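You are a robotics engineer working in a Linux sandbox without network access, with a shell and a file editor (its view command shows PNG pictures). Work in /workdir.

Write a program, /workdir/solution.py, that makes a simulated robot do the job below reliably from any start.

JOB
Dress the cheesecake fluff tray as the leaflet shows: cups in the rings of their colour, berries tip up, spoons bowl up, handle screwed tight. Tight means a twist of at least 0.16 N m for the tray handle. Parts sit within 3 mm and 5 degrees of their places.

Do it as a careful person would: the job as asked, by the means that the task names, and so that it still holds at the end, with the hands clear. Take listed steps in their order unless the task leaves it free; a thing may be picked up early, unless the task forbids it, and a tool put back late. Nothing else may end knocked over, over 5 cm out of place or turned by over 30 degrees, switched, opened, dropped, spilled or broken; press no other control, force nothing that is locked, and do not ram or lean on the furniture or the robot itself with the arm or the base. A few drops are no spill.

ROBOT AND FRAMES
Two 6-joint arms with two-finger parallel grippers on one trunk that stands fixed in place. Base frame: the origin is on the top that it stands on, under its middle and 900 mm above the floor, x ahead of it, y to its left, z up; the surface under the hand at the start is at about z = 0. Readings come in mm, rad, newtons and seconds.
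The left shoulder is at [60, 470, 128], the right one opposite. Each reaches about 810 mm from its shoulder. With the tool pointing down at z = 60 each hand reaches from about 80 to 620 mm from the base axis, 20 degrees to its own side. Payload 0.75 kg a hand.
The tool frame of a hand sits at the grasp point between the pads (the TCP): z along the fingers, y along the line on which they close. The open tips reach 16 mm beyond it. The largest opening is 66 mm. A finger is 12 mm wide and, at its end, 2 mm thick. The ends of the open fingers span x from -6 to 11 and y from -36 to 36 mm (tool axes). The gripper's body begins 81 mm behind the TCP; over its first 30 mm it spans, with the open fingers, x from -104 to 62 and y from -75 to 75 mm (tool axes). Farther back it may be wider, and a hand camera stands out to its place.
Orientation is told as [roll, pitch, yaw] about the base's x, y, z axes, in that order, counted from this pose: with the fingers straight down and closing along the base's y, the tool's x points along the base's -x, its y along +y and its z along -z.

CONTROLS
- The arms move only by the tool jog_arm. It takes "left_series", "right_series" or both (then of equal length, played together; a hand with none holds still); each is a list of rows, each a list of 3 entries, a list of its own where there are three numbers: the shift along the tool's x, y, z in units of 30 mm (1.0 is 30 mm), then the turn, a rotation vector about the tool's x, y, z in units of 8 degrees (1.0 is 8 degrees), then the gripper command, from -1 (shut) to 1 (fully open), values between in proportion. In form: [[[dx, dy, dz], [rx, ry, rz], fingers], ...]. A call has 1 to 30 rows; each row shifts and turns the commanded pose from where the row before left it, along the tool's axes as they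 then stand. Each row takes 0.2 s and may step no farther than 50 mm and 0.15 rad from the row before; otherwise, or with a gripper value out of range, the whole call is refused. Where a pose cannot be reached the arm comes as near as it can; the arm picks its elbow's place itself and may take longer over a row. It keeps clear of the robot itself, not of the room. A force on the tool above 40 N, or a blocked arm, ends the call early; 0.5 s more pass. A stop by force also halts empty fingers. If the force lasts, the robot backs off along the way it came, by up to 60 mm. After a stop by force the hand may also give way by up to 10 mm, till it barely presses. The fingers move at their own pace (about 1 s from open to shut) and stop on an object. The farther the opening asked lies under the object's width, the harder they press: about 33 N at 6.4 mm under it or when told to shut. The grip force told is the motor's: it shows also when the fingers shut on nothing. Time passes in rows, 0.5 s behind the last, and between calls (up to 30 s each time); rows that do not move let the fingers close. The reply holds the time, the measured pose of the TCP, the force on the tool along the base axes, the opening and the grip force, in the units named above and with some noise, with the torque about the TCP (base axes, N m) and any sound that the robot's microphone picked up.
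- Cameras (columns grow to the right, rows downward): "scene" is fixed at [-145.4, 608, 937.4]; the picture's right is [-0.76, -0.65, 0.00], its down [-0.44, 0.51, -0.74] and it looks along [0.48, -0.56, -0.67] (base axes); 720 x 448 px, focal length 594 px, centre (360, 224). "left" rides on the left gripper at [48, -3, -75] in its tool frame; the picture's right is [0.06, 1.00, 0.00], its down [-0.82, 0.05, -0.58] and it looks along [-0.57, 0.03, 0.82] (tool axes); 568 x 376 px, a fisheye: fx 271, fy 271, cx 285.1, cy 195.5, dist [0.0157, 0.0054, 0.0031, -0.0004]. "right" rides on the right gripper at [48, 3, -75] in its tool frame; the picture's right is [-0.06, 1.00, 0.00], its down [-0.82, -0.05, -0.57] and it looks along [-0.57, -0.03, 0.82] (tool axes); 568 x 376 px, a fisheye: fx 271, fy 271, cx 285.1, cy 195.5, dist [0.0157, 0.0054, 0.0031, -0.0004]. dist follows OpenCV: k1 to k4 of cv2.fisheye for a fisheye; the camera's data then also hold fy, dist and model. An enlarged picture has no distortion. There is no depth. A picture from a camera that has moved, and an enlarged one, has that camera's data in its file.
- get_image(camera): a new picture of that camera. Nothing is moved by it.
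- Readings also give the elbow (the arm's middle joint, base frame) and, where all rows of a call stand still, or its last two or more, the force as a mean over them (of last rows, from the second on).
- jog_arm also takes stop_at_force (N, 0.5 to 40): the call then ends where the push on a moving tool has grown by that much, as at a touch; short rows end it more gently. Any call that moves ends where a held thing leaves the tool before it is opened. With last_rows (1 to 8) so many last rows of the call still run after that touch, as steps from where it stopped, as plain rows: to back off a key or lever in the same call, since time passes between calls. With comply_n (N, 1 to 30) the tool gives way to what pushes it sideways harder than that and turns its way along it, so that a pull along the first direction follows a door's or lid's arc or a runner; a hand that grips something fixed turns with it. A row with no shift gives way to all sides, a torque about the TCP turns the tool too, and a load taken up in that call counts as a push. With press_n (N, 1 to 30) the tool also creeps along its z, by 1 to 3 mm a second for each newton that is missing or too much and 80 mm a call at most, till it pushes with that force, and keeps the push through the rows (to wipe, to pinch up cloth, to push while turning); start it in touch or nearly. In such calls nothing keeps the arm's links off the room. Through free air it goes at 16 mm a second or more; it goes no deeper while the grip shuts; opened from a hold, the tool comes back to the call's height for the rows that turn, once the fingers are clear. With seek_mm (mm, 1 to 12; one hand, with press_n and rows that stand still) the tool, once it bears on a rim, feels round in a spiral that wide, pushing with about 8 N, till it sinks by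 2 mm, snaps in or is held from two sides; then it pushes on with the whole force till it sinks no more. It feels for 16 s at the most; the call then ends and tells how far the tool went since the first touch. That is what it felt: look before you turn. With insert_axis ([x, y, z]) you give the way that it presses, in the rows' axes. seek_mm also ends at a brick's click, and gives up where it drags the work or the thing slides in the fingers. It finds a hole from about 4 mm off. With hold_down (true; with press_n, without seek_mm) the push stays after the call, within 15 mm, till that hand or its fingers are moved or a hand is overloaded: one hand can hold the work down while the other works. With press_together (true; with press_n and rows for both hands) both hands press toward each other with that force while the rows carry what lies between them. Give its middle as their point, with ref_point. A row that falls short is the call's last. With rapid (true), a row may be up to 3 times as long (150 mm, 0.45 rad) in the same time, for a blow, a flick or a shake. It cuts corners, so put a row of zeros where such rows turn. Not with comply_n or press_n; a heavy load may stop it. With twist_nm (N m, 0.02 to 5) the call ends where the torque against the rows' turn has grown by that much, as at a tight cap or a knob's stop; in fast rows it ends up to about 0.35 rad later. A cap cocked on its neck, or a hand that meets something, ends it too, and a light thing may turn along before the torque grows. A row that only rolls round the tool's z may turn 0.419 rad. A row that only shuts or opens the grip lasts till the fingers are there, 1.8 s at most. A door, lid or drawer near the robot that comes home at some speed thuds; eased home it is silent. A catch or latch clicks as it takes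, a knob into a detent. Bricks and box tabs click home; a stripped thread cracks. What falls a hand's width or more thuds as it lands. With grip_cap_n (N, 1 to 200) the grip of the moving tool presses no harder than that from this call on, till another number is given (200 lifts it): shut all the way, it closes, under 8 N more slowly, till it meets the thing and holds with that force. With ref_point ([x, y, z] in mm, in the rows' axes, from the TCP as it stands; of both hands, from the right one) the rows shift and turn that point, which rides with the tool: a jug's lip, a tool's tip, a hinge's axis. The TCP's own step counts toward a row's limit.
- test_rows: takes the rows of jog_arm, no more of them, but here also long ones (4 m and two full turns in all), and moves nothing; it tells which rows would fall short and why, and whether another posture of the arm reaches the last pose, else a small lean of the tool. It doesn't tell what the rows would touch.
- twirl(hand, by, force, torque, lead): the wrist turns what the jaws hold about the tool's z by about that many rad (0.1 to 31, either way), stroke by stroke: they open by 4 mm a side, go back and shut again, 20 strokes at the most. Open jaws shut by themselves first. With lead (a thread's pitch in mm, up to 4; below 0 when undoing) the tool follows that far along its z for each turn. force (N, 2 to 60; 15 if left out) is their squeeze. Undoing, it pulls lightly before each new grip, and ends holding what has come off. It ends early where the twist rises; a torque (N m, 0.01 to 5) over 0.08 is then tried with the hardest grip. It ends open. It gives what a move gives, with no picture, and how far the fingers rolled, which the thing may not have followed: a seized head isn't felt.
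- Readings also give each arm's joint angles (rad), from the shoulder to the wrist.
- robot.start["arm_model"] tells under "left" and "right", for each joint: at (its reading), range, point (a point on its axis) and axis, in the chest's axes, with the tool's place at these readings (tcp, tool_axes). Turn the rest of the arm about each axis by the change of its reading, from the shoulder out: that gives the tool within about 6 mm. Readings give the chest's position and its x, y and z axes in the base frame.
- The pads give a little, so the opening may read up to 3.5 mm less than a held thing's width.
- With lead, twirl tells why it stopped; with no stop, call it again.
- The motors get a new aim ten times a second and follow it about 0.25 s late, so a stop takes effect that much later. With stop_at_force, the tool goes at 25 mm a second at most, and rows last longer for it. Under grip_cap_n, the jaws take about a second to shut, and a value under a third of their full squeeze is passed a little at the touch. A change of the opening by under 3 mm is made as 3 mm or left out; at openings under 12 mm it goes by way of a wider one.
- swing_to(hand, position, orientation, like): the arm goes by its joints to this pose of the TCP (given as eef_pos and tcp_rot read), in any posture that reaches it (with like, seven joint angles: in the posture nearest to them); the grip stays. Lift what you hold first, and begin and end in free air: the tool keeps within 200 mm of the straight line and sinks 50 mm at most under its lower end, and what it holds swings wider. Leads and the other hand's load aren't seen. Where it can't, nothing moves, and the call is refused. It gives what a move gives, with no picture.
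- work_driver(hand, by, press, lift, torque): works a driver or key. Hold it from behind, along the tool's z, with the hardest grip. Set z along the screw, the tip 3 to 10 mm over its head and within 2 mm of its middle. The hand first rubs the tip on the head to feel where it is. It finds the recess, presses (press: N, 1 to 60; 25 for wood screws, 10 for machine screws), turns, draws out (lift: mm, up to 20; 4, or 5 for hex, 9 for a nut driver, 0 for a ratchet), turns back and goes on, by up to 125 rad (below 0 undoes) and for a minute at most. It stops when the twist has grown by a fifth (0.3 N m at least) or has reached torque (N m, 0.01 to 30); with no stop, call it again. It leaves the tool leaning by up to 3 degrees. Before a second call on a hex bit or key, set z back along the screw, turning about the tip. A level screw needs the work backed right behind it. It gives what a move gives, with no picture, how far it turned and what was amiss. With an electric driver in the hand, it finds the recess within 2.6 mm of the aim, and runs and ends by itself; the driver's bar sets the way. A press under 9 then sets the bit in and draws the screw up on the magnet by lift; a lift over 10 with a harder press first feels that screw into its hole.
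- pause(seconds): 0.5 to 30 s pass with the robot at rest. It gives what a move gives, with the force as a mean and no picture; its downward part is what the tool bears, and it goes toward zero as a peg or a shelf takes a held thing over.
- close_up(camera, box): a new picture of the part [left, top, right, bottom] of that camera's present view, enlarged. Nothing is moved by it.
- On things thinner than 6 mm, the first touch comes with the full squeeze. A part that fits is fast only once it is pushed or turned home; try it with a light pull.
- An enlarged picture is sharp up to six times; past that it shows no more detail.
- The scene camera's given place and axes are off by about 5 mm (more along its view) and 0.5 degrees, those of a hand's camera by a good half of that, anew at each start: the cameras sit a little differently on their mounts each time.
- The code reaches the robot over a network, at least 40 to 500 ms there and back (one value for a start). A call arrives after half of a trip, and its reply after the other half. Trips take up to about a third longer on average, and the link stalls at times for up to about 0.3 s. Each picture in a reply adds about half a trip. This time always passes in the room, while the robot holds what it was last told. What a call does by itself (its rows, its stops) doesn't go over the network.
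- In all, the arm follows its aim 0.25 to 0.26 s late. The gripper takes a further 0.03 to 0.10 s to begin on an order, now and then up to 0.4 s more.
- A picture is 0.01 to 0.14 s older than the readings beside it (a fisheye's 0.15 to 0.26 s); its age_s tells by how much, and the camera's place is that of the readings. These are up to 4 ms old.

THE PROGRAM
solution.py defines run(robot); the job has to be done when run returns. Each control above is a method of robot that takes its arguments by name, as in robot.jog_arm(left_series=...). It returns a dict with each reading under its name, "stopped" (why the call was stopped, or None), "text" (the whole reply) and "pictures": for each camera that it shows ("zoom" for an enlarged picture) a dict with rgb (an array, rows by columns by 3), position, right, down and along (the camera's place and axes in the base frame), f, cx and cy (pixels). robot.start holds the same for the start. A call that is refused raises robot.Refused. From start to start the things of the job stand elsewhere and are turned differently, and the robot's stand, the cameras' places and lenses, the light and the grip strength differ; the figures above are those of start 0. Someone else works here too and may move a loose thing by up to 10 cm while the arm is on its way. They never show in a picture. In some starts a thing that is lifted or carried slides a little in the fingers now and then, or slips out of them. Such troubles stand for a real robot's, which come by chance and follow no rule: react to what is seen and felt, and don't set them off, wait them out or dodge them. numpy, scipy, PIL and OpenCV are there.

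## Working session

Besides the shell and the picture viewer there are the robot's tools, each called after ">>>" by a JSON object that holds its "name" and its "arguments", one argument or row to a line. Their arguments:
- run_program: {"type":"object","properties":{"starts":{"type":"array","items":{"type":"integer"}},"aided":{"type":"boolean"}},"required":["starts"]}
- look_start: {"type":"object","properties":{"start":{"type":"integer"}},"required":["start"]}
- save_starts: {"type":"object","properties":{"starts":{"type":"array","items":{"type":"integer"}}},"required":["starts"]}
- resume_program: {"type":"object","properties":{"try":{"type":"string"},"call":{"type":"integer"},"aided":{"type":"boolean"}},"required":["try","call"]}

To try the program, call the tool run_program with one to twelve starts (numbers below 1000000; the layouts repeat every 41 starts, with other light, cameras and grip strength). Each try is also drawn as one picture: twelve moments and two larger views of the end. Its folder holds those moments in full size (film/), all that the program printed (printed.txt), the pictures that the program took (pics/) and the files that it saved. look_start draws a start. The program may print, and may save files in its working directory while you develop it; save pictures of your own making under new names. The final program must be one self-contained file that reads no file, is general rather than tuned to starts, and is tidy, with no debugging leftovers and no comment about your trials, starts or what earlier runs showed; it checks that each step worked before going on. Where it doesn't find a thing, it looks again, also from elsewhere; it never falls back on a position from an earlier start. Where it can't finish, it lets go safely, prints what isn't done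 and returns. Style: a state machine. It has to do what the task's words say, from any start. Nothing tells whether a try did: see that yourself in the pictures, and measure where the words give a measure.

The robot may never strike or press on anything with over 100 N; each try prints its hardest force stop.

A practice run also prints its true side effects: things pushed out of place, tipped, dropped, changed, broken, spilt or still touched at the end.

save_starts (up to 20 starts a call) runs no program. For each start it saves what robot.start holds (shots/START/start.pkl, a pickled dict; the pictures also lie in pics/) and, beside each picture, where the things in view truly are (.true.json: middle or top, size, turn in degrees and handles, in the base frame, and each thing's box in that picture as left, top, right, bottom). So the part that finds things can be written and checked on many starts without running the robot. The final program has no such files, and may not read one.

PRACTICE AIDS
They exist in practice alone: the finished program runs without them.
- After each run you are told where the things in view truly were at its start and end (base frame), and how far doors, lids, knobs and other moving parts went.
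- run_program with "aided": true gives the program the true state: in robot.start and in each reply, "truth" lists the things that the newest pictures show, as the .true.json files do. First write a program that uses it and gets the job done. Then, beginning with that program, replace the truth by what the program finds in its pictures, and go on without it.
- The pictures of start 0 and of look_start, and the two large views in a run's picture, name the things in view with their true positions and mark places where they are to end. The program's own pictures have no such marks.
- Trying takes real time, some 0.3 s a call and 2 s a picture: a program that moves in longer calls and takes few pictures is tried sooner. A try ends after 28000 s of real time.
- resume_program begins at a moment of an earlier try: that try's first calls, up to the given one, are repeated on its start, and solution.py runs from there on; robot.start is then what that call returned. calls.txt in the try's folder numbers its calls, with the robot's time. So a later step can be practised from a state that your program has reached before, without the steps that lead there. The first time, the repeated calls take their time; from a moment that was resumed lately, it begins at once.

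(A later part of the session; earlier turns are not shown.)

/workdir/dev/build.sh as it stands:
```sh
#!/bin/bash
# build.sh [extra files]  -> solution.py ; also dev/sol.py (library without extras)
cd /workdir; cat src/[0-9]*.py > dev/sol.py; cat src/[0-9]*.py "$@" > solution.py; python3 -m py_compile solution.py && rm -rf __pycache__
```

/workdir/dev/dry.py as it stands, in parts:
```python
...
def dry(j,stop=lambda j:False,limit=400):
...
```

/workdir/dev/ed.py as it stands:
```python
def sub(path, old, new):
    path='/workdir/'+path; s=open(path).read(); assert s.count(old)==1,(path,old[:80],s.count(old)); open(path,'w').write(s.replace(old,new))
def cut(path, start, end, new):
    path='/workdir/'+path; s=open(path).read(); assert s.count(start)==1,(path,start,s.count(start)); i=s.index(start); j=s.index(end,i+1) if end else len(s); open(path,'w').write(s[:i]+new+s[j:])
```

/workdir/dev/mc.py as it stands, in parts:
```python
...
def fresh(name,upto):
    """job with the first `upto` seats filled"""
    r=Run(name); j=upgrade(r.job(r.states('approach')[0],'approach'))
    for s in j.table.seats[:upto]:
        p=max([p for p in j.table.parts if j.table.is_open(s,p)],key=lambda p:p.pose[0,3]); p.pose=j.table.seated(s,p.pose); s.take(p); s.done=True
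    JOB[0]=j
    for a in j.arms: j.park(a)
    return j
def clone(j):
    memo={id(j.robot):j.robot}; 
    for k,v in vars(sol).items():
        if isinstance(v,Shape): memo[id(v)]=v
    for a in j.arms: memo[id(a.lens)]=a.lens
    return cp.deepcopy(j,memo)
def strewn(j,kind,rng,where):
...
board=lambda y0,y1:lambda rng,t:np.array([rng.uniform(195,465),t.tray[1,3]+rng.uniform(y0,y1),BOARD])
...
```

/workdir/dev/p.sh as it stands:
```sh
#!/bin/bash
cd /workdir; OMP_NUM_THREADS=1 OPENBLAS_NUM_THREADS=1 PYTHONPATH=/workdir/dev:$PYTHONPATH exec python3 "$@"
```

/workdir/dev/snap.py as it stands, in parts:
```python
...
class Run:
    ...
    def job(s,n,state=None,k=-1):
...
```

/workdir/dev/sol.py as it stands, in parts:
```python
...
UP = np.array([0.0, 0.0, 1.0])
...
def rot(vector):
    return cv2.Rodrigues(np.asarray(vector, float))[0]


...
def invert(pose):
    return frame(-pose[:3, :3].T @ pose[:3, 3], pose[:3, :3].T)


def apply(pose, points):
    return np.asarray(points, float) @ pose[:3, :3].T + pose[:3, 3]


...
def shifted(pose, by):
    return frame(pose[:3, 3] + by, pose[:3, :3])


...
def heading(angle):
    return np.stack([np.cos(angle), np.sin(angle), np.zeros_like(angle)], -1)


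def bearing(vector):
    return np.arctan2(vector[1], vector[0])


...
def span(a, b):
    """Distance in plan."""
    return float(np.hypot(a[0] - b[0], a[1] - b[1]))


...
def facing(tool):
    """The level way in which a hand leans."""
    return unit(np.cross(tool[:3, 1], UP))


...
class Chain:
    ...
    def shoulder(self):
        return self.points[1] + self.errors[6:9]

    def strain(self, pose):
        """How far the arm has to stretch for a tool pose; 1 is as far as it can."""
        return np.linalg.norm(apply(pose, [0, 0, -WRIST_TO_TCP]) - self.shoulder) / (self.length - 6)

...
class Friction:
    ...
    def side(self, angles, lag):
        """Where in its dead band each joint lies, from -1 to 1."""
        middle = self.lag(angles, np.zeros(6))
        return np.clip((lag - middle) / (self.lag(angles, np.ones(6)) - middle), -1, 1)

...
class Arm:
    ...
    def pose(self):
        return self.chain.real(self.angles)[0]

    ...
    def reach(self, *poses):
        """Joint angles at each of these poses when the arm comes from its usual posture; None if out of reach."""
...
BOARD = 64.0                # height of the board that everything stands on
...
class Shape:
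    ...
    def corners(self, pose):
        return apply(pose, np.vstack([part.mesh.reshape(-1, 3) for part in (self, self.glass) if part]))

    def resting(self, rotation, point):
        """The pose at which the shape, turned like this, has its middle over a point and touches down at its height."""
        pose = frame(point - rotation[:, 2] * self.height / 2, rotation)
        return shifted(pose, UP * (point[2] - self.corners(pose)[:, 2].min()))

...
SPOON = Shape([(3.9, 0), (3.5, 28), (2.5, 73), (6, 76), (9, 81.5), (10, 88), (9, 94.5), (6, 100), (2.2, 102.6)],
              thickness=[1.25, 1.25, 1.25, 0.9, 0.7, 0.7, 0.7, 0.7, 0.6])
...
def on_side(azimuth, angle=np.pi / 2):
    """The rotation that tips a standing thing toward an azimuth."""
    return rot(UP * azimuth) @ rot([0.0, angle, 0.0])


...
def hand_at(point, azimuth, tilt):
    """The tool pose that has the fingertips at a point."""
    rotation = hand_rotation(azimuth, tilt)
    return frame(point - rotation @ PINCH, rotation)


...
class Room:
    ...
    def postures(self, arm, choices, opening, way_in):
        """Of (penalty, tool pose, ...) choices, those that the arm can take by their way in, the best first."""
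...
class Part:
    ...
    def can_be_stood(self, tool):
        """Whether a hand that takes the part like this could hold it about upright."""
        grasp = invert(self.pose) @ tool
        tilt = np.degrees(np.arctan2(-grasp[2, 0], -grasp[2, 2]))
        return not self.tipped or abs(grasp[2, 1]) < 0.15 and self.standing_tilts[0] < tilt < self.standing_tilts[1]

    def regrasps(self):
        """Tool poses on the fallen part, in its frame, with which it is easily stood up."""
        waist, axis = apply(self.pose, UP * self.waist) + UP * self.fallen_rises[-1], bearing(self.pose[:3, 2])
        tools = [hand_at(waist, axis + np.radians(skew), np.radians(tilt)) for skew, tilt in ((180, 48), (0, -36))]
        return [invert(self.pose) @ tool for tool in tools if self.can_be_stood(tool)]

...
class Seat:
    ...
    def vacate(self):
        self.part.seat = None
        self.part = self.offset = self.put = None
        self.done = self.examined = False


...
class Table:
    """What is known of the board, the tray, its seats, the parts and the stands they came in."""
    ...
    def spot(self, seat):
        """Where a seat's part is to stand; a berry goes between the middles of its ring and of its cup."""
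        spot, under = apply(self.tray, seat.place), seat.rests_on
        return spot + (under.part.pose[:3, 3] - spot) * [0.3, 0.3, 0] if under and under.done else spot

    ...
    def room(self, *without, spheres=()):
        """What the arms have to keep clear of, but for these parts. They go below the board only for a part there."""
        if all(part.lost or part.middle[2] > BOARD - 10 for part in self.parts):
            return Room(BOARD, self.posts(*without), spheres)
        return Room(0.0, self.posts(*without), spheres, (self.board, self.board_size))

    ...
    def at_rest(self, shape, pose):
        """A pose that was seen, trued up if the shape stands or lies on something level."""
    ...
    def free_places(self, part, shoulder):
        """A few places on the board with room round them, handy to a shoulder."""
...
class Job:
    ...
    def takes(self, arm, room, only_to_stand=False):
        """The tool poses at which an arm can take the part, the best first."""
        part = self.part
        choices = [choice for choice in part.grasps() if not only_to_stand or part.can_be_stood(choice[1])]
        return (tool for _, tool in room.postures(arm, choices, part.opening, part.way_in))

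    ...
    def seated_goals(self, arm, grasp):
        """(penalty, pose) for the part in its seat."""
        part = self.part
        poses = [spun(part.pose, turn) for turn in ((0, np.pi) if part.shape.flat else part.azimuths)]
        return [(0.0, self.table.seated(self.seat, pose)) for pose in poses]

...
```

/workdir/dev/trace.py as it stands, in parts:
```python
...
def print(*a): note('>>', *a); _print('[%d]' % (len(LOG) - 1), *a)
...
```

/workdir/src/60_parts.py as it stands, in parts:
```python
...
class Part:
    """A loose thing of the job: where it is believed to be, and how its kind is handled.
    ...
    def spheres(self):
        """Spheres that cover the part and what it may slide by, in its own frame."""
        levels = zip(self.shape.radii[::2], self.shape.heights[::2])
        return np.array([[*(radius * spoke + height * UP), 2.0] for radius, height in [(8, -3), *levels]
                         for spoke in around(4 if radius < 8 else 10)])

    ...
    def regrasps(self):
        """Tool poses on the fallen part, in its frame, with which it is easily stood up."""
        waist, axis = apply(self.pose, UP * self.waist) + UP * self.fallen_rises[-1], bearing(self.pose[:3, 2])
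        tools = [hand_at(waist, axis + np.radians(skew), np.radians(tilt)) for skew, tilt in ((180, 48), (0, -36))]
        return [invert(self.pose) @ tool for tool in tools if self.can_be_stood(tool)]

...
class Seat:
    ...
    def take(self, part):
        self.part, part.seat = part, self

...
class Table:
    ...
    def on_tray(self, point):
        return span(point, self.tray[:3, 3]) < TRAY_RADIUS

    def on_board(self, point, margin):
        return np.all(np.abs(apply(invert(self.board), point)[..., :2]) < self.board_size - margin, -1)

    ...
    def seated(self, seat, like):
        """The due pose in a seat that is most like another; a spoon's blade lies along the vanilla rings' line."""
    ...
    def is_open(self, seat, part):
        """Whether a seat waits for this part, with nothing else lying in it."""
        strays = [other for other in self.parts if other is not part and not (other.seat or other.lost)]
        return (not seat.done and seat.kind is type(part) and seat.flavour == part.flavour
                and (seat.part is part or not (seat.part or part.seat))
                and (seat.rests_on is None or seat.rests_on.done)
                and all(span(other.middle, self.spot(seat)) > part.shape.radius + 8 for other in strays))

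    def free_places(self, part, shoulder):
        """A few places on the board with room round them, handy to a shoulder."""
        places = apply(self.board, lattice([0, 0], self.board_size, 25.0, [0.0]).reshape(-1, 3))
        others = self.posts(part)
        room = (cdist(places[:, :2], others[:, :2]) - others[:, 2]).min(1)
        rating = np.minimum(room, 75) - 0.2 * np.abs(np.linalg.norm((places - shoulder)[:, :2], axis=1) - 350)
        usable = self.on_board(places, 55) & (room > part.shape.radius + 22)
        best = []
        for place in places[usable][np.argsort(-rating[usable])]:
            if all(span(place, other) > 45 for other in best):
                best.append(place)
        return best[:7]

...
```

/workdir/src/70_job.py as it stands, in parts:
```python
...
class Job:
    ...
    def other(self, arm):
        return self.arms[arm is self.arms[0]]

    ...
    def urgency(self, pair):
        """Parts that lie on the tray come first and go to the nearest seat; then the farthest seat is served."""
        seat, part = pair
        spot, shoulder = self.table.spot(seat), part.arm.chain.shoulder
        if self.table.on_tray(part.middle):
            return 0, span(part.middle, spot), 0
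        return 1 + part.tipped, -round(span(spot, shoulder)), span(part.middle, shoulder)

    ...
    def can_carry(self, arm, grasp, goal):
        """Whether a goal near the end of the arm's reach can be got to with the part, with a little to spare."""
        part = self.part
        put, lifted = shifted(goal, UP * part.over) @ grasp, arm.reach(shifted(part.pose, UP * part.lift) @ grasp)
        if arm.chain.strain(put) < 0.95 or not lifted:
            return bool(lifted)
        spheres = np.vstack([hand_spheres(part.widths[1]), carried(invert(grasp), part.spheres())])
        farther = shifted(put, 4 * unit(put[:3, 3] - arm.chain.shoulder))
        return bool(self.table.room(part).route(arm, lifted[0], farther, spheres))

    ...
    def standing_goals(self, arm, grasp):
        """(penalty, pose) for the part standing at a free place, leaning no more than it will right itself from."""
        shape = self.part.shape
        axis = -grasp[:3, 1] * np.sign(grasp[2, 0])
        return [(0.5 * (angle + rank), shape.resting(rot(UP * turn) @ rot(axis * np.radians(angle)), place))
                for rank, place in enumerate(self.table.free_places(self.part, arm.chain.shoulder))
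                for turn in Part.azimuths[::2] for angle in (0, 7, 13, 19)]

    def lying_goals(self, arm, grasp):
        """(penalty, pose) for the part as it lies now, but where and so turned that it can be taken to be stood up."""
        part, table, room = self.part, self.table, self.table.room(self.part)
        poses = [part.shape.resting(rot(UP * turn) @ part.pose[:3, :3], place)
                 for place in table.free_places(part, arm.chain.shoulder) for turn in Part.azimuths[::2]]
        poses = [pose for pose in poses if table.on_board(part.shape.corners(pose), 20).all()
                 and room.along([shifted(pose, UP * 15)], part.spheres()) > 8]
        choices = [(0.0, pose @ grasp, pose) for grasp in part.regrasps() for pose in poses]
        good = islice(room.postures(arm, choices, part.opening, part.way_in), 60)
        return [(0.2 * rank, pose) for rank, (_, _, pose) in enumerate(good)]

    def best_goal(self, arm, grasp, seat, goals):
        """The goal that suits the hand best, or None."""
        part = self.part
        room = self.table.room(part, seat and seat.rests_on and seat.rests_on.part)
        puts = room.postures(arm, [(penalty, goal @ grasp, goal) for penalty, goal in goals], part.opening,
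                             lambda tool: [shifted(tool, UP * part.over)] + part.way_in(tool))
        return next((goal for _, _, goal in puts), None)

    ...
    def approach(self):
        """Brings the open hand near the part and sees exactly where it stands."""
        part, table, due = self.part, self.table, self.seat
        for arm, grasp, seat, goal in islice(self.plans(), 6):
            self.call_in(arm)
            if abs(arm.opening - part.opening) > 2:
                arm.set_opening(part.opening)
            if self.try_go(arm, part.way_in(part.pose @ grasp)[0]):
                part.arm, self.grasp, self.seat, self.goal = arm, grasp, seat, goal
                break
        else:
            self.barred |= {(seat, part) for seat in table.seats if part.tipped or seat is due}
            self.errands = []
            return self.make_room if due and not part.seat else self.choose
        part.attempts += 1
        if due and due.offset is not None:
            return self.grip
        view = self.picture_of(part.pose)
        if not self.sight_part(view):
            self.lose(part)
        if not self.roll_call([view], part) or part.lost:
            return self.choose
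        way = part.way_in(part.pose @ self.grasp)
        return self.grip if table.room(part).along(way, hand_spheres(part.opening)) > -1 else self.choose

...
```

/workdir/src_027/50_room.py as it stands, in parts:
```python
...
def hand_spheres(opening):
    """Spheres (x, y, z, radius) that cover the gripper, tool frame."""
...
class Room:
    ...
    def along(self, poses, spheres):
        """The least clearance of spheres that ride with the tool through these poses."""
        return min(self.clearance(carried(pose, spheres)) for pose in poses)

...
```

```bash
cd /workdir; sed -n 110,174p src/50_room.py; cat dev/mc.py; cat > dev/fs2.py <<'EOF'
from snap import *
r=Run('027_start41'); j=r.job(593,'approach'); p=j.part; t=j.table; p.pose=t.at_rest(SPOON,p.pose); room=t.room(p); print(t.spot(j.seat))
def ta(t): return round(np.degrees(np.arctan2(t[:3,2]@facing(t),-t[2,2]))),round(np.degrees(bearing(facing(t))))
arm=j.arms[1]
for tool in islice(j.takes(arm,room,True),40):
    g=invert(p.pose)@tool; print(ta(tool),[(ta(goal@g),[a.reach(goal@g) is not None for a in j.arms],round(room.along([goal@g],hand_spheres(30)),1)) for _,goal in j.seated_goals(arm,g)])
print(len(p.regrasps()),[ta(p.pose@g) for g in p.regrasps()],np.array(t.free_places(p,arm.chain.shoulder)))
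EOF
bash dev/p.sh dev/fs2.py
```

```text
            """Poses above an end, some drawn in toward the shoulder or pushed out, that lead straight to it."""
            inward = unit((arm.chain.shoulder - end[:3, 3]) * [1, 1, 0])
            poses = [shifted(end, rise * UP + back * inward)
                     for rise in (0, 12, 25, 40, 55, 70, 90, 115, 145, 180) for back in (0, 30, 70, -40)]
            return [end] + [pose for pose in poses[1:] if arm.chain.strain(pose) < 0.995 and passable(end, pose)]

        def ways():
            yield [start, goal]
            sideways = np.cross(UP, unit((goal - start)[:3, 3] * [1, 1, 0]))
            halfway = arm.chain.real((angles + posture[0]) / 2)[0][:3, :3]
            far_round, options = abs(posture[0][5] - angles[5]) > 2.2, []
            for first, last, detour in product(gates(start), gates(goal), (0, 50, -50, 120, -120)):
                legs = np.linalg.norm(np.diff([pose[:3, 3] for pose in (start, first, last, goal)], axis=0), axis=1)
                options.append((legs @ [1.5, 1, 1.5] + 1.5 * abs(detour), first, detour, last))
            for _, first, detour, last in sorted(options, key=lambda option: option[0]):
                middle = frame((first + last)[:3, 3] / 2 + detour * sideways, halfway)
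                yield [first] + [middle] * bool(detour or far_round) + [last]

        for way in islice((way for way in ways() if passable(*way)), 150):
            poses = [pose for pose in way if pose is not start and pose is not goal] + [goal]
            if self.admits(arm, arm.trace(poses, angles=angles)):
                return poses
        return None

    def postures(self, arm, choices, opening, way_in):
        """Of (penalty, tool pose, ...) choices, those that the arm can take by their way in, the best first."""
        spheres, rated = hand_spheres(opening), []
        for choice in choices:
            penalty, pose = choice[:2]
            askew = abs(wrap(bearing(facing(pose)) - bearing(pose[:3, 3] - arm.chain.shoulder)))
            if askew < 2.9 and arm.chain.strain(pose) < 0.99 and self.along([pose], spheres) > 2:
                way = way_in(pose)
                gap = self.along([step for a, b in zip(way, way[1:]) for step in between(a, b, 13.0)], spheres)
                strain = max(0.0, max(arm.chain.strain(step) for step in way) - 0.94)
                if gap > 2:
                    rated.append((min(gap, 9) - 100 * strain - 1.5 * askew - 15 * (askew > 1.9) - penalty, way, choice))
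        for _, way, choice in sorted(rated, key=lambda entry: -entry[0]):
            if self.admits(arm, arm.reach(*way)):
                yield choice


class Cone:
    """The poses of a leaning hand that swings clockwise about a point, by the share of the swing done.

    ends holds the point as the arm finds it at the swing's beginning and at its end.
    """

    SWEEP = np.radians(110)

    def __init__(self, arm, point, tilt):
        self.azimuth, self.tilt, self.ends = bearing(point - arm.chain.shoulder), tilt, [point, point]

    def __call__(self, *shares):
        first, last = self.ends
        return [hand_at(first + share * (last - first), self.azimuth + (0.5 - share) * self.SWEEP, self.tilt)
                for share in shares]


def vantage(arm, point, azimuth, slant, distance):
    """The tool pose whose camera sees a point, clear of the fingers, from this far and this slant off the vertical."""
    rotation = hand_rotation(azimuth, slant - np.radians(12))
    way = heading(azimuth) * np.sin(slant) - UP * np.cos(slant)
    return frame(point - distance * way - rotation @ arm.chain.mount[:3, 3], rotation)


from dry import *
import copy as cp
def fresh(name,upto):
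    """job with the first `upto` seats filled"""
    r=Run(name); j=upgrade(r.job(r.states('approach')[0],'approach'))
    for s in j.table.seats[:upto]:
        p=max([p for p in j.table.parts if j.table.is_open(s,p)],key=lambda p:p.pose[0,3]); p.pose=j.table.seated(s,p.pose); s.take(p); s.done=True
    JOB[0]=j
    for a in j.arms: j.park(a)
    return j
def clone(j):
    memo={id(j.robot):j.robot}; 
    for k,v in vars(sol).items():
        if isinstance(v,Shape): memo[id(v)]=v
    for a in j.arms: memo[id(a.lens)]=a.lens
    return cp.deepcopy(j,memo)
def strewn(j,kind,rng,where):
    t=j.table; p=[p for p in t.parts if type(p) is kind and not p.seat][0]; p.lost=True
    while True:
        c=where(rng,t); ang=np.radians({Berry:108,Cup:87,Handle:88,Spoon:90}[kind])
        pose=p.shape.resting(on_side(rng.uniform(0,7),ang),c); pts=p.shape.corners(pose)
        if any(s.holds(apply(invert(q),pts)).any() or (s.glass and s.glass.holds(apply(invert(q),pts)).any()) for s,q in t.solids() if s not in(PLATE,RING) or c[2]<DECK): continue
        if c[2]<DECK-1 and (np.linalg.norm(pts[:,:2]-t.tray[:2,3],axis=1)<TRAY_RADIUS).any(): continue
        if c[2]<1 and t.on_board(pts,0).any(): continue
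        p.pose,p.lost=pose,False; return p
deck=lambda lo,hi:lambda rng,t:t.tray[:3,3]*[1,1,0]+heading(rng.uniform(0,7))*np.sqrt(rng.uniform(lo**2,hi**2))+UP*DECK
board=lambda y0,y1:lambda rng,t:np.array([rng.uniform(195,465),t.tray[1,3]+rng.uniform(y0,y1),BOARD])
off=lambda rng,t:np.array([rng.uniform(60,170),t.tray[1,3]+rng.uniform(-420,-100),0.0])
if __name__=='__main__':
    mode=sys.argv[1]; N=int(sys.argv[2]) if len(sys.argv)>2 else 0; rng=np.random.default_rng(1)
    for name in ('023_start8','023_start7'):
        if mode=='reseat':
            base=fresh(name,19); base.tight=True
            for k in range(6,12):
                j=clone(base); s=j.table.seats[k]; s.done=False; out,t=dry(j); print(name[-1],s.place[:2].round(),'%.0fs'%t,out)
            continue
        kind,upto,where={'inner':(Berry,15,deck(20,72)),'outer':(Berry,15,deck(85,116)),'berry':(Berry,12,board(-370,150)),'cup':(Cup,3,board(-100,370)),
           'cupdeck':(Cup,2,deck(0,110)),'handle':(Handle,18,board(-370,0)),'spoon':(Spoon,8,board(-370,100)),'spoondeck':(Spoon,8,deck(0,110)),'offh':(Handle,18,off),'offb':(Berry,13,off),'offc':(Cup,3,lambda rng,t:off(rng,t)*[1,-1,1])}[mode]
        base=fresh(name,upto)
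        for i in range(N):
            j=clone(base); p=strewn(j,kind,rng,where); c=p.middle-j.table.tray[:3,3]; az=np.degrees(bearing(p.pose[:3,2]))
            for q in j.table.parts:
                if q is not p and not q.seat and (kind is not Cup or type(q) is not Cup): q.attempts=99
            n0=sum(s.done for s in j.table.seats); ok=lambda j:p.seat is not None and sum(s.done for s in j.table.seats)>n0
            out,t=dry(j,ok); print(name[-1],'OK ' if ok(j) else 'BAD',c[:2].round(),'r%d az%d'%(np.hypot(*c[:2]),az),'%.0fs'%t,' | '.join(out)[:170],flush=True)
[ 270.  -105.3   82.5]
(28, -102) [((-62, 179), [True, False], 1.6), ((-62, -1), [True, False], -15.4)]
(28, -102) [((-62, 179), [True, False], 1.6), ((-62, -1), [True, False], -14.9)]
(40, -102) [((-50, 179), [True, False], 2.8), ((-50, -1), [True, False], -8.9)]
(40, -102) [((-50, 179), [True, False], 2.9), ((-50, -1), [True, False], -10.4)]
(48, -102) [((-42, 179), [True, False], 3.6), ((-42, -1), [True, False], -5.2)]
(54, -102) [((-36, 179), [True, False], 4.2), ((-36, -1), [True, False], 3.4)]
(60, -102) [((-30, 179), [True, False], 4.7), ((-30, -1), [True, False], 8.2)]
1 [(48, -102)] [[240.3 169.4  64. ]
 [341.5 268.2  64. ]
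 [367.1 317.9  64. ]
 [290.9 218.8  64. ]
 [340.9 218.2  64. ]
 [417.1 317.3  64. ]
 [391.5 267.6  64. ]]
```

```bash
cd /workdir; cat > /tmp/e.py <<'EOF'
import sys; sys.path.insert(0,'dev')
from ed import *
J='src/70_job.py'; P='src/60_parts.py'
cut(J,'    def lying_goals(self','    def best_goal','''    def lying_goals(self, arm, grasp):
        """(penalty, pose) for the part as it lies now, but where and so turned that a hand can take it to stand it up."""
        part, table, room, seat = self.part, self.table, self.table.room(self.part), self.seat
        for taker in (arm, self.other(arm)):
            regrasps = [regrasp for regrasp in part.regrasps() if part.stands_alone or not seat
                        or self.best_goal(taker, regrasp, seat, self.seated_goals(taker, regrasp)) is not None]
            poses = [part.shape.resting(rot(UP * turn) @ part.pose[:3, :3], place)
                     for place in table.free_places(part, arm, taker) * bool(regrasps) for turn in Part.azimuths[::2]]
            poses = [pose for pose in poses if table.on_board(part.shape.corners(pose), 20).all()
                     and room.along([shifted(pose, UP * (25 if part.shape.flat else 15))], part.spheres()) > 8]
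            choices = [(0.0, pose @ regrasp, pose) for regrasp in regrasps for pose in poses]
            good = list(islice(room.postures(taker, choices, part.opening, part.way_in), 60))
            if good:
                return [(0.2 * rank, pose) for rank, (_, _, pose) in enumerate(good)]
        return []

''')
sub(J,'self.table.free_places(self.part, arm.chain.shoulder)','self.table.free_places(self.part, arm)')
sub(P,'''    def free_places(self, part, shoulder):
        """A few places on the board with room round them, handy to a shoulder."""''','''    def free_places(self, part, *arms):
        """A few places on the board with room round them, handy to these arms."""''')
sub(P,'''        rating = np.minimum(room, 75) - 0.2 * np.abs(np.linalg.norm((places - shoulder)[:, :2], axis=1) - 350)
''','''        reach = cdist(places[:, :2], [arm.chain.shoulder[:2] for arm in arms]).max(1)
        rating = np.minimum(room, 75) - 0.2 * np.abs(reach - 350) - 2 * np.maximum(reach - 630, 0)
''')
sub(P,'''        tools = [hand_at(waist, axis + np.radians(skew), np.radians(tilt)) for skew, tilt in ((180, 48), (0, -36))]
''','''        tools = [hand_at(waist, axis + skew, tilt) for skew, tilt in np.radians([(180, 48), (180, 54), (0, -36)])]
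''')
sub(J,'''        """Parts that lie on the tray come first and go to the nearest seat; then the farthest seat is served."""''','''        """Fallen spoons and parts on the tray come first and go to the nearest seat; then the farthest is served."""''')
sub(J,"        if self.table.on_tray(part.middle):\n            return 0,","        if self.table.on_tray(part.middle) or part.tipped and part.stand:\n            return 0,")
sub(J,'''            self.barred |= {(seat, part) for seat in table.seats if part.tipped or seat is due}
            self.errands = []
            return self.make_room if due and not part.seat else self.choose
''','''            self.barred |= {(seat, part) for seat in table.seats if seat is due or part.tipped and part.stands_alone}
            self.errands = []
            stuck = all((seat, part) in self.barred for seat in table.seats if table.is_open(seat, part))
            return self.make_room if due and stuck and not part.seat else self.choose
''')
EOF
python3 /tmp/e.py; bash dev/build.sh dev/trace.py; bash dev/p.sh dev/lint.py; cat dev/dry.py; ls -d runs/023_start[78] runs/027*
```

```text
undefined set()
unused [] []
attrs? set()
long [2111]
"""kinematic dry run of the state machine from a snapshot: beliefs are the truth"""
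from snap import *
import sol,builtins
LOGS=[]
def _move(arm,*poses,stride=25.0,free=True):
    path=arm.trace(poses,stride)
    if path is None: raise Trouble('cannot reach')
    arm.angles=path[-1]; arm.rows=getattr(arm,'rows',0)+len(path)
def _open(arm,opening,force=200):
    arm.opening=opening if opening else np.mean(JOB[0].part.widths)+(3 if isinstance(JOB[0].part,Handle) else 0)
Arm.move=_move; Arm.set_opening=_open; Arm.look=lambda a:None; Arm.look_at=lambda a,*k:None; Arm.twist=lambda a:1.0
Job.sight_part=lambda j,v:True; Job.roll_call=lambda j,*a:True; Job.sight_seat=lambda j,*a:np.eye(4)
def _aim(j): j.goal=frame(j.table.spot(j.seat),j.goal[:3,:3]); return True
def _check(j): j.seat.done=True; return j.choose
def _inspect(j): j.unseen.clear(); return j.choose
def _search(j):
    p=j.part; p.lost=False; p.pose=upright(p.pose) if lean(p.pose)<.3 else p.pose; j.barred.clear(); return j.choose
def _screw(j): j.tight=True; return j.choose
Job.view_berries=lambda j:j.choose; Job.aim=_aim; Job.check=_check; Job.inspect=_inspect; Job.search=_search; Job.screw=_screw
JOB=[None]
def upgrade(j):
    j.errands=[]; j.strokes=0; j.cone=None
    for p in j.table.parts: p.opening=p.openings[0]
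    for s in j.table.seats:
        s.put=getattr(s,'put',None); s.examined=False
        if s.kind is Berry: s.place[2]=Table.DISH-Table.WELL
    return j
def dry(j,stop=lambda j:False,limit=400):
    JOB[0]=j; state=j.choose; out=[]; t=time.process_time(); tag=''
    for _ in range(limit):
        name=state.__name__; t0=time.process_time()
        if name=='choose' and stop(j): break
        try: state=state()
        except Trouble as e: out.append('!%s:%s'%(name,e)); j.troubles+=1; state=j.recover
        p=j.part
        if name=='approach' and state.__name__!='grip': out.append('barred(%s %.0fs)'%(p.name,time.process_time()-t0))
        if name=='make_room': out.append('room(%s %.0fs)'%(''.join(e.name[0] for e in j.errands),time.process_time()-t0))
        if name=='approach': dt=time.process_time()-t0
        if name=='grip': tag='%s%s t%d o%d j%.2f'%(p.name[:2],p.arm.side[0].upper(),np.degrees(np.arctan2((p.pose@j.grasp)[:3,2]@facing(p.pose@j.grasp),-(p.pose@j.grasp)[2,2])),p.opening,p.arm.angles[4])+(' %.0fs'%dt if dt>3 else '')
        if name=='touch_down': out.append(tag+' T%d s%.2f'%(np.degrees(np.arctan2(p.arm.pose[:3,2]@facing(p.arm.pose),-p.arm.pose[2,2])),p.arm.chain.strain(p.arm.pose)))
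        if name=='set_aside': out.append('ASIDE')
        if name=='let_go': out.append(tag+(' laid' if p.tipped else ' stood'))
        if not state: break
    return out,time.process_time()-t
if __name__=='__main__':
    for name in sys.argv[1:]:
        r=Run(name); j=upgrade(r.job(r.states('approach')[0],'approach'))
        out,t=dry(j); print(name,'%.0fs'%t,sum(s.done for s in j.table.seats),' | '.join(out))
runs/023_start7
runs/023_start8
runs/027_start13
runs/027_start16
runs/027_start21
runs/027_start41
runs/027_start43
runs/027_start44
runs/027_start48
runs/027_start52
```

```bash
cd /workdir; python3 - <<'EOF'
import sys; sys.path.insert(0,'dev')
from ed import *
sub('src/70_job.py','but where and so turned that a hand can take it to stand it up.','but where and so turned that it can be taken to be stood up.')
sub('dev/dry.py',"        if s.kind is Berry: s.place[2]=Table.DISH-Table.WELL\n","")
sub('dev/mc.py',"('023_start8','023_start7')","('027_start44','027_start48')")
sub('dev/mc.py',"'spoon':(Spoon,8,board(-370,100)),","'spoon':(Spoon,8,board(-370,250)),'spoonlast':(Spoon,11,board(-200,250)),")
EOF
bash dev/build.sh dev/trace.py; (timeout 280 bash dev/p.sh dev/mc.py spoon 8 > /tmp/a.txt 2>&1 &  timeout 280 bash dev/p.sh dev/mc.py spoonlast 8 > /tmp/b.txt 2>&1; wait); cat /tmp/a.txt; echo; cat /tmp/b.txt
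```

```text
4 OK  [ 11. 219.] r219 az57 33s barred(spoon 14s) | spL t27 o25 j1.43 16s laid | spR t39 o25 j1.08 T-50 s0.67
4 BAD [  97. -116.] r151 az-139 59s barred(spoon 0s) | barred(spoon 0s) | barred(spoon 0s) | barred(spoon 0s) | room(cs 0s) | cuR t42 o65 j1.54 4s stood | barred(spoon 1s) | cuL t32 o65 j0.56 T33 s0.89 | ba
4 OK  [-120.   97.] r154 az-144 2s spR t27 o30 j1.09 T-62 s0.80
4 BAD [ -72. -207.] r219 az-59 1s barred(spoon 0s) | barred(spoon 0s) | barred(spoon 0s) | barred(spoon 0s) | room(bs 0s)

4 BAD [ 11. 228.] r227 az57 77s barred(spoon 6s) | room( 0s) | barred(spoon 6s) | room( 0s) | barred(spoon 5s) | room( 0s) | barred(spoon 5s) | room( 0s) | barred(spoon 5s) | room( 0s) | barred(spoon 5s
4 BAD [-120.  139.] r183 az-144 34s ASIDE | spR t59 o30 j0.87 laid | barred(spoon 2s) | room( 0s) | barred(spoon 2s) | room( 0s) | barred(spoon 2s) | room( 0s) | barred(spoon 2s) | room( 0s) | barred(spoon 
4 BAD [  -5. -140.] r139 az161 20s barred(spoon 0s) | room( 1s) | barred(spoon 0s) | room( 1s) | barred(spoon 0s) | room( 1s) | barred(spoon 0s) | room( 1s) | barred(spoon 0s) | room( 1s) | barred(spoon 0s
4 BAD [133. 126.] r183 az-142 15s barred(spoon 1s) | room( 0s) | barred(spoon 1s) | room( 0s) | barred(spoon 1s) | room( 0s) | barred(spoon 1s) | room( 0s) | barred(spoon 1s) | room( 0s) | barred(spoon 1s
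4 BAD [-87. 169.] r189 az-85 50s barred(spoon 4s) | room( 0s) | barred(spoon 4s) | room( 0s) | barred(spoon 4s) | room( 0s) | barred(spoon 4s) | room( 0s) | barred(spoon 3s) | room( 0s) | barred(spoon 3s
4 BAD [ -75. -163.] r179 az-16 29s barred(spoon 2s) | room( 0s) | barred(spoon 2s) | room( 0s) | barred(spoon 2s) | room( 0s) | barred(spoon 2s) | room( 0s) | barred(spoon 2s) | room( 0s) | barred(spoon 2s
4 BAD [106. 194.] r221 az-170 43s barred(spoon 2s) | room( 0s) | barred(spoon 2s) | room( 0s) | barred(spoon 3s) | room( 0s) | barred(spoon 3s) | room( 0s) | barred(spoon 3s) | room( 0s) | barred(spoon 3s
```

```bash
cd /workdir; cat > dev/fs3.py <<'EOF'
from mc import *
def ta(t): return round(np.degrees(np.arctan2(t[:3,2]@facing(t),-t[2,2]))),round(np.degrees(bearing(facing(t))))
for name in ('027_start44','027_start48'):
    base=fresh(name,12)
    for k in range(6,12):
        j=clone(base); s=j.table.seats[k]; p=s.part; s.vacate(); j.part=p; j.seat=s; p.opening=25.5
        p.pose=SPOON.resting(on_side(0.0),np.array([300,300,BOARD])); out=[]
        for skew,tilt in [(180,t) for t in (28,40,48,54,60)]+[(0,t) for t in (-42,-28,0,28,40,48,54,60)]:
            g=invert(p.pose)@hand_at(apply(p.pose,UP*63)+UP*6.5,np.radians(skew),np.radians(tilt))
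            out.append('%d/%d%s:'%(skew,tilt,'*' if p.can_be_stood(p.pose@g) else '')+''.join(a.side[0] for a in j.arms if j.best_goal(a,g,s,j.seated_goals(a,g)) is not None))
        print(j.table.spot(s)[:2].round(),' '.join(o for o in out if o[-1]!=':'))
EOF
bash dev/p.sh dev/fs3.py
```

```text
[374.  81.] 
[270.  81.] 180/28*:r 180/54*:l 180/60*:l 0/-42:l 0/-28:rl
[218.  -9.] 180/28*:r 180/40*:r 180/48*:r 180/54*:r 180/60*:r 0/-42:r 0/-28:r 0/0:r
[270. -99.] 180/40*:r 180/48*:r 180/54*:r 180/60*:r 0/-42:r
[374. -99.] 180/54*:r 180/60*:r
[426.  -9.] 180/60*:r 0/-42:rl
[382. 135.] 
[278. 134.] 180/54*:l 180/60*:l 0/-42:l 0/-28:l
[227.  44.] 180/28*:r 180/40*:r 180/48*:r 180/54*:r 180/60*:rl 0/-42:r 0/-28:r 0/0:r
[279. -46.] 180/40*:r 180/48*:r 180/54*:r 180/60*:r 0/-42:rl
[383. -45.] 180/54*:r 180/60*:r
[435.  45.] 0/-42:l
```

```bash
cd /workdir; python3 - <<'EOF'
import sys; sys.path.insert(0,'dev')
from ed import *
sub('src/60_parts.py','(180, 54)','(180, 60)')
sub('src/70_job.py','''        """Whether a goal near the end of the arm's reach can be got to with the part, with a little to spare."""''','''        """Whether a part that is to be turned up, or to go to the end of the arm's reach, can be got to its goal."""''')
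sub('src/70_job.py',"        if arm.chain.strain(put) < 0.95 or not lifted:","        if arm.chain.strain(put) < 0.95 and not part.tipped or not lifted:")
EOF
bash dev/build.sh dev/trace.py; cat > dev/mc3.py <<'EOF'
from mc import *
rng=np.random.default_rng(int(sys.argv[2])); name=sys.argv[1]
for k in (0,3,5):
    base=fresh(name,6); t=base.table
    for s in sorted(t.seats[6:12],key=lambda s:-span(t.spot(s),base.arms[0].chain.shoulder))[:k]:
        p=min([p for p in t.parts if t.is_open(s,p)],key=lambda p:p.pose[1,3]); p.pose=t.seated(s,p.pose); s.take(p); s.done=True
    due=max([s for s in t.seats[6:12] if not s.done],key=lambda s:span(t.spot(s),base.arms[0].chain.shoulder))
    def near(rng,t):
        while True:
            c=t.spot(due)+heading(rng.uniform(0,7))*rng.uniform(30,110)
            if not t.on_tray(c) and t.on_board(c,20): return np.r_[c[:2],BOARD]
    for i in range(4):
        j=clone(base); p=strewn(j,Spoon,rng,near); c=p.middle-j.table.tray[:3,3]; az=np.degrees(bearing(p.pose[:3,2])); p.attempts=11
        ok=lambda j:p.seat is not None or p.attempts>=14
        out,dt=dry(j,ok); print(k,'OK ' if p.seat else 'BAD',c[:2].round(),'az%d'%az,'%.0fs'%dt,' | '.join(out)[:150],flush=True)
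EOF
(timeout 500 bash dev/p.sh dev/mc3.py 027_start44 1 > /tmp/a.txt 2>&1 &  timeout 500 bash dev/p.sh dev/mc3.py 027_start48 2 > /tmp/b.txt 2>&1; wait); cat /tmp/a.txt; echo; cat /tmp/b.txt
```

```text
0 OK  [108. 180.] az125 10s barred(spoon 8s) | spL t0 o30 j1.38 laid | spL t39 o30 j1.57 T-50 s0.92
0 BAD [141. 107.] az-144 8s barred(spoon 1s) | spL t0 o30 j1.61 laid | spL t0 o30 j1.25 laid | spL t0 o30 j1.18 laid
0 OK  [ 28. 177.] az112 9s barred(spoon 7s) | spL t39 o30 j0.51 T-50 s0.92
0 OK  [131. 128.] az-142 9s barred(spoon 3s) | spL t0 o30 j1.53 laid | spL t0 o30 j1.25 4s laid | spL t39 o30 j0.49 T-50 s0.92
3 BAD [-122.   43.] az-103 2s barred(spoon 0s) | barred(spoon 0s) | barred(spoon 0s) | room( 0s) | barred(spoon 0s) | barred(spoon 0s) | barred(spoon 0s) | room( 0s) | barred(spoon
3 OK  [-117.   90.] az84 5s spL t39 o30 j0.58 laid | spR t39 o30 j0.96 T-50 s0.81
3 BAD [-121.  -58.] az-69 2s barred(spoon 0s) | barred(spoon 0s) | barred(spoon 0s) | room( 0s) | barred(spoon 0s) | barred(spoon 0s) | barred(spoon 0s) | room( 0s) | barred(spoon
3 BAD [-121.  -56.] az-54 2s barred(spoon 0s) | barred(spoon 0s) | barred(spoon 0s) | room( 0s) | barred(spoon 0s) | barred(spoon 0s) | barred(spoon 0s) | room( 0s) | barred(spoon
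5 OK  [ -97. -178.] az-66 3s spR t0 o30 j1.23 laid | spR t39 o25 j1.19 T-50 s0.67
5 OK  [ -77. -137.] az-46 1s spR t39 o25 j1.29 T-50 s0.67
5 OK  [ -51. -166.] az63 1s spR t0 o30 j1.27 laid | spR t39 o25 j1.71 T-50 s0.67
5 OK  [ -53. -188.] az16 4s barred(spoon 0s) | room(bs 0s) | beR t24 o40 j0.87 stood | spR t0 o30 j1.25 laid | spR t39 o25 j1.79 T-50 s0.67

0 OK  [ 38. 142.] az-33 9s barred(spoon 0s) | barred(spoon 0s) | barred(spoon 0s) | barred(spoon 0s) | barred(spoon 0s) | barred(spoon 0s) | room(cs 0s) | cuL t32 o65 j0.72 stoo
0 OK  [114. 137.] az-67 15s barred(spoon 6s) | barred(spoon 5s) | spL t0 o30 j1.48 laid | spL t39 o30 j0.57 T-50 s0.87
0 OK  [ 84. 146.] az-91 24s barred(spoon 7s) | barred(spoon 5s) | spL t0 o30 j1.40 4s laid | barred(spoon 6s) | spL t39 o30 j0.50 T-50 s0.87
0 BAD [126. 130.] az157 16s barred(spoon 2s) | barred(spoon 2s) | spL t0 o30 j1.45 laid | barred(spoon 3s) | !grip:cannot reach | barred(spoon 4s) | !grip:cannot reach
3 BAD [-105.   85.] az-137 3s barred(spoon 0s) | barred(spoon 0s) | barred(spoon 0s) | room( 0s) | barred(spoon 0s) | barred(spoon 0s) | barred(spoon 0s) | room( 0s) | barred(spoon
3 BAD [-117.  -58.] az-80 3s barred(spoon 0s) | barred(spoon 0s) | barred(spoon 0s) | room( 1s) | barred(spoon 0s) | barred(spoon 0s) | barred(spoon 0s) | room( 1s) | barred(spoon
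3 OK  [-114. -105.] az141 1s spR t47 o30 j1.85 T-42 s0.78
3 BAD [-111.  -74.] az124 2s barred(spoon 0s) | barred(spoon 0s) | barred(spoon 0s) | room( 0s) | barred(spoon 0s) | barred(spoon 0s) | barred(spoon 0s) | room( 0s) | barred(spoon
5 OK  [-112. -144.] az-164 1s spR t47 o30 j1.05 T-42 s0.78
5 OK  [  -0. -155.] az-20 4s barred(spoon 0s) | room(bs 0s) | beR t24 o40 j0.74 stood | spR t-27 o30 j1.66 laid | spR t39 o25 j1.50 T-50 s0.76
5 OK  [ -56. -138.] az-37 3s spR t0 o30 j1.35 laid | spR t39 o25 j1.89 T-50 s0.76
5 BAD [ -37. -126.] az-10 5s barred(spoon 0s) | room( 1s) | barred(spoon 0s) | room( 1s) | barred(spoon 0s) | room( 2s)
```

```bash
cd /workdir; ls; ls src dev; wc -l src/*; bash dev/build.sh dev/trace.py; bash dev/p.sh dev/lint.py; ls runs | tail -20
```

```text
data
dev
pics
runs
shots
solution.py
src
src_022
src_023
src_024
src_026
src_026b
src_027
start0
dev:
a1.py
a2.py
a3.py
a4.py
a5.py
a6.py
a7.py
a8.py
a9.py
base.py
bcup.py
bcup2.py
bcup3.py
bcup4.py
bcup_ds.py
bds.py
berr.py
berr2.py
bori.py
bori2.py
bori3.py
bori4.py
bori5.py
bplace.py
brel.py
brel2.py
bseq.py
bseq2.py
bshape.py
bshape2.py
bshape3.py
build.sh
bview.py
cal.py
cam.py
cast.py
cast2.py
drop_a.py
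drop_b.py
drops.py
dry.py
ds.py
e1.py
e2.py
e3.py
ed.py
endstat.py
f1.py
f2.py
fs.py
fs2.py
fs3.py
ft.py
grain.py
j5.py
kin.py
kv.py
lf.py
lint.py
lv.py
mc.py
mc2.sh
mc3.py
mk.sh
mkds.py
mont.py
moved.py
nt.sh
o1.py
o2.py
oldmask.py
p.sh
pics.py
pnp.py
pnp_006_start0.pkl
pnp_006_start2.pkl
pnp_008_start0.pkl
py.sh
r4.py
r5.py
reach_key.py
replay0.py
rz.py
s009.py
scores.py
scr.py
seeds.py
seeds2.py
seq.py
show.py
sl.py
snap.py
sol.py
sp.py
spgrip.py
sppitch.py
spscan.py
spseq.py
spstat.py
t1.py
t2.py
tap.py
tip.py
tip2.py
tip3.py
tip4.py
tip5.py
tip6.py
tip7.py
tipds.py
tipfn.py
tl.py
tr.py
trace.py
x1.py
x2.py
x3.py
x3b.py
x4.py
x5.py
x6.py
x7.py
x8.py
y1.py
y2.py
y3.py
y4.py
y5.py
y6.py
y7.py
z8.pkl

src:
10_geometry.py
20_view.py
30_arm.py
40_tray.py
45_shapes.py
47_scan.py
50_room.py
60_parts.py
70_job.py
   126 src/10_geometry.py
   141 src/20_view.py
   322 src/30_arm.py
   117 src/40_tray.py
   317 src/45_shapes.py
   234 src/47_scan.py
   174 src/50_room.py
   384 src/60_parts.py
   841 src/70_job.py
  2656 total
undefined set()
unused [] []
attrs? set()
long []
025_start21
025_start7
026_start13
026_start16
026_start20
026_start21
026_start22
026_start23
026_start24
026_start25
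026_start26
026_start27
027_start13
027_start16
027_start21
027_start41
027_start43
027_start44
027_start48
027_start52
```

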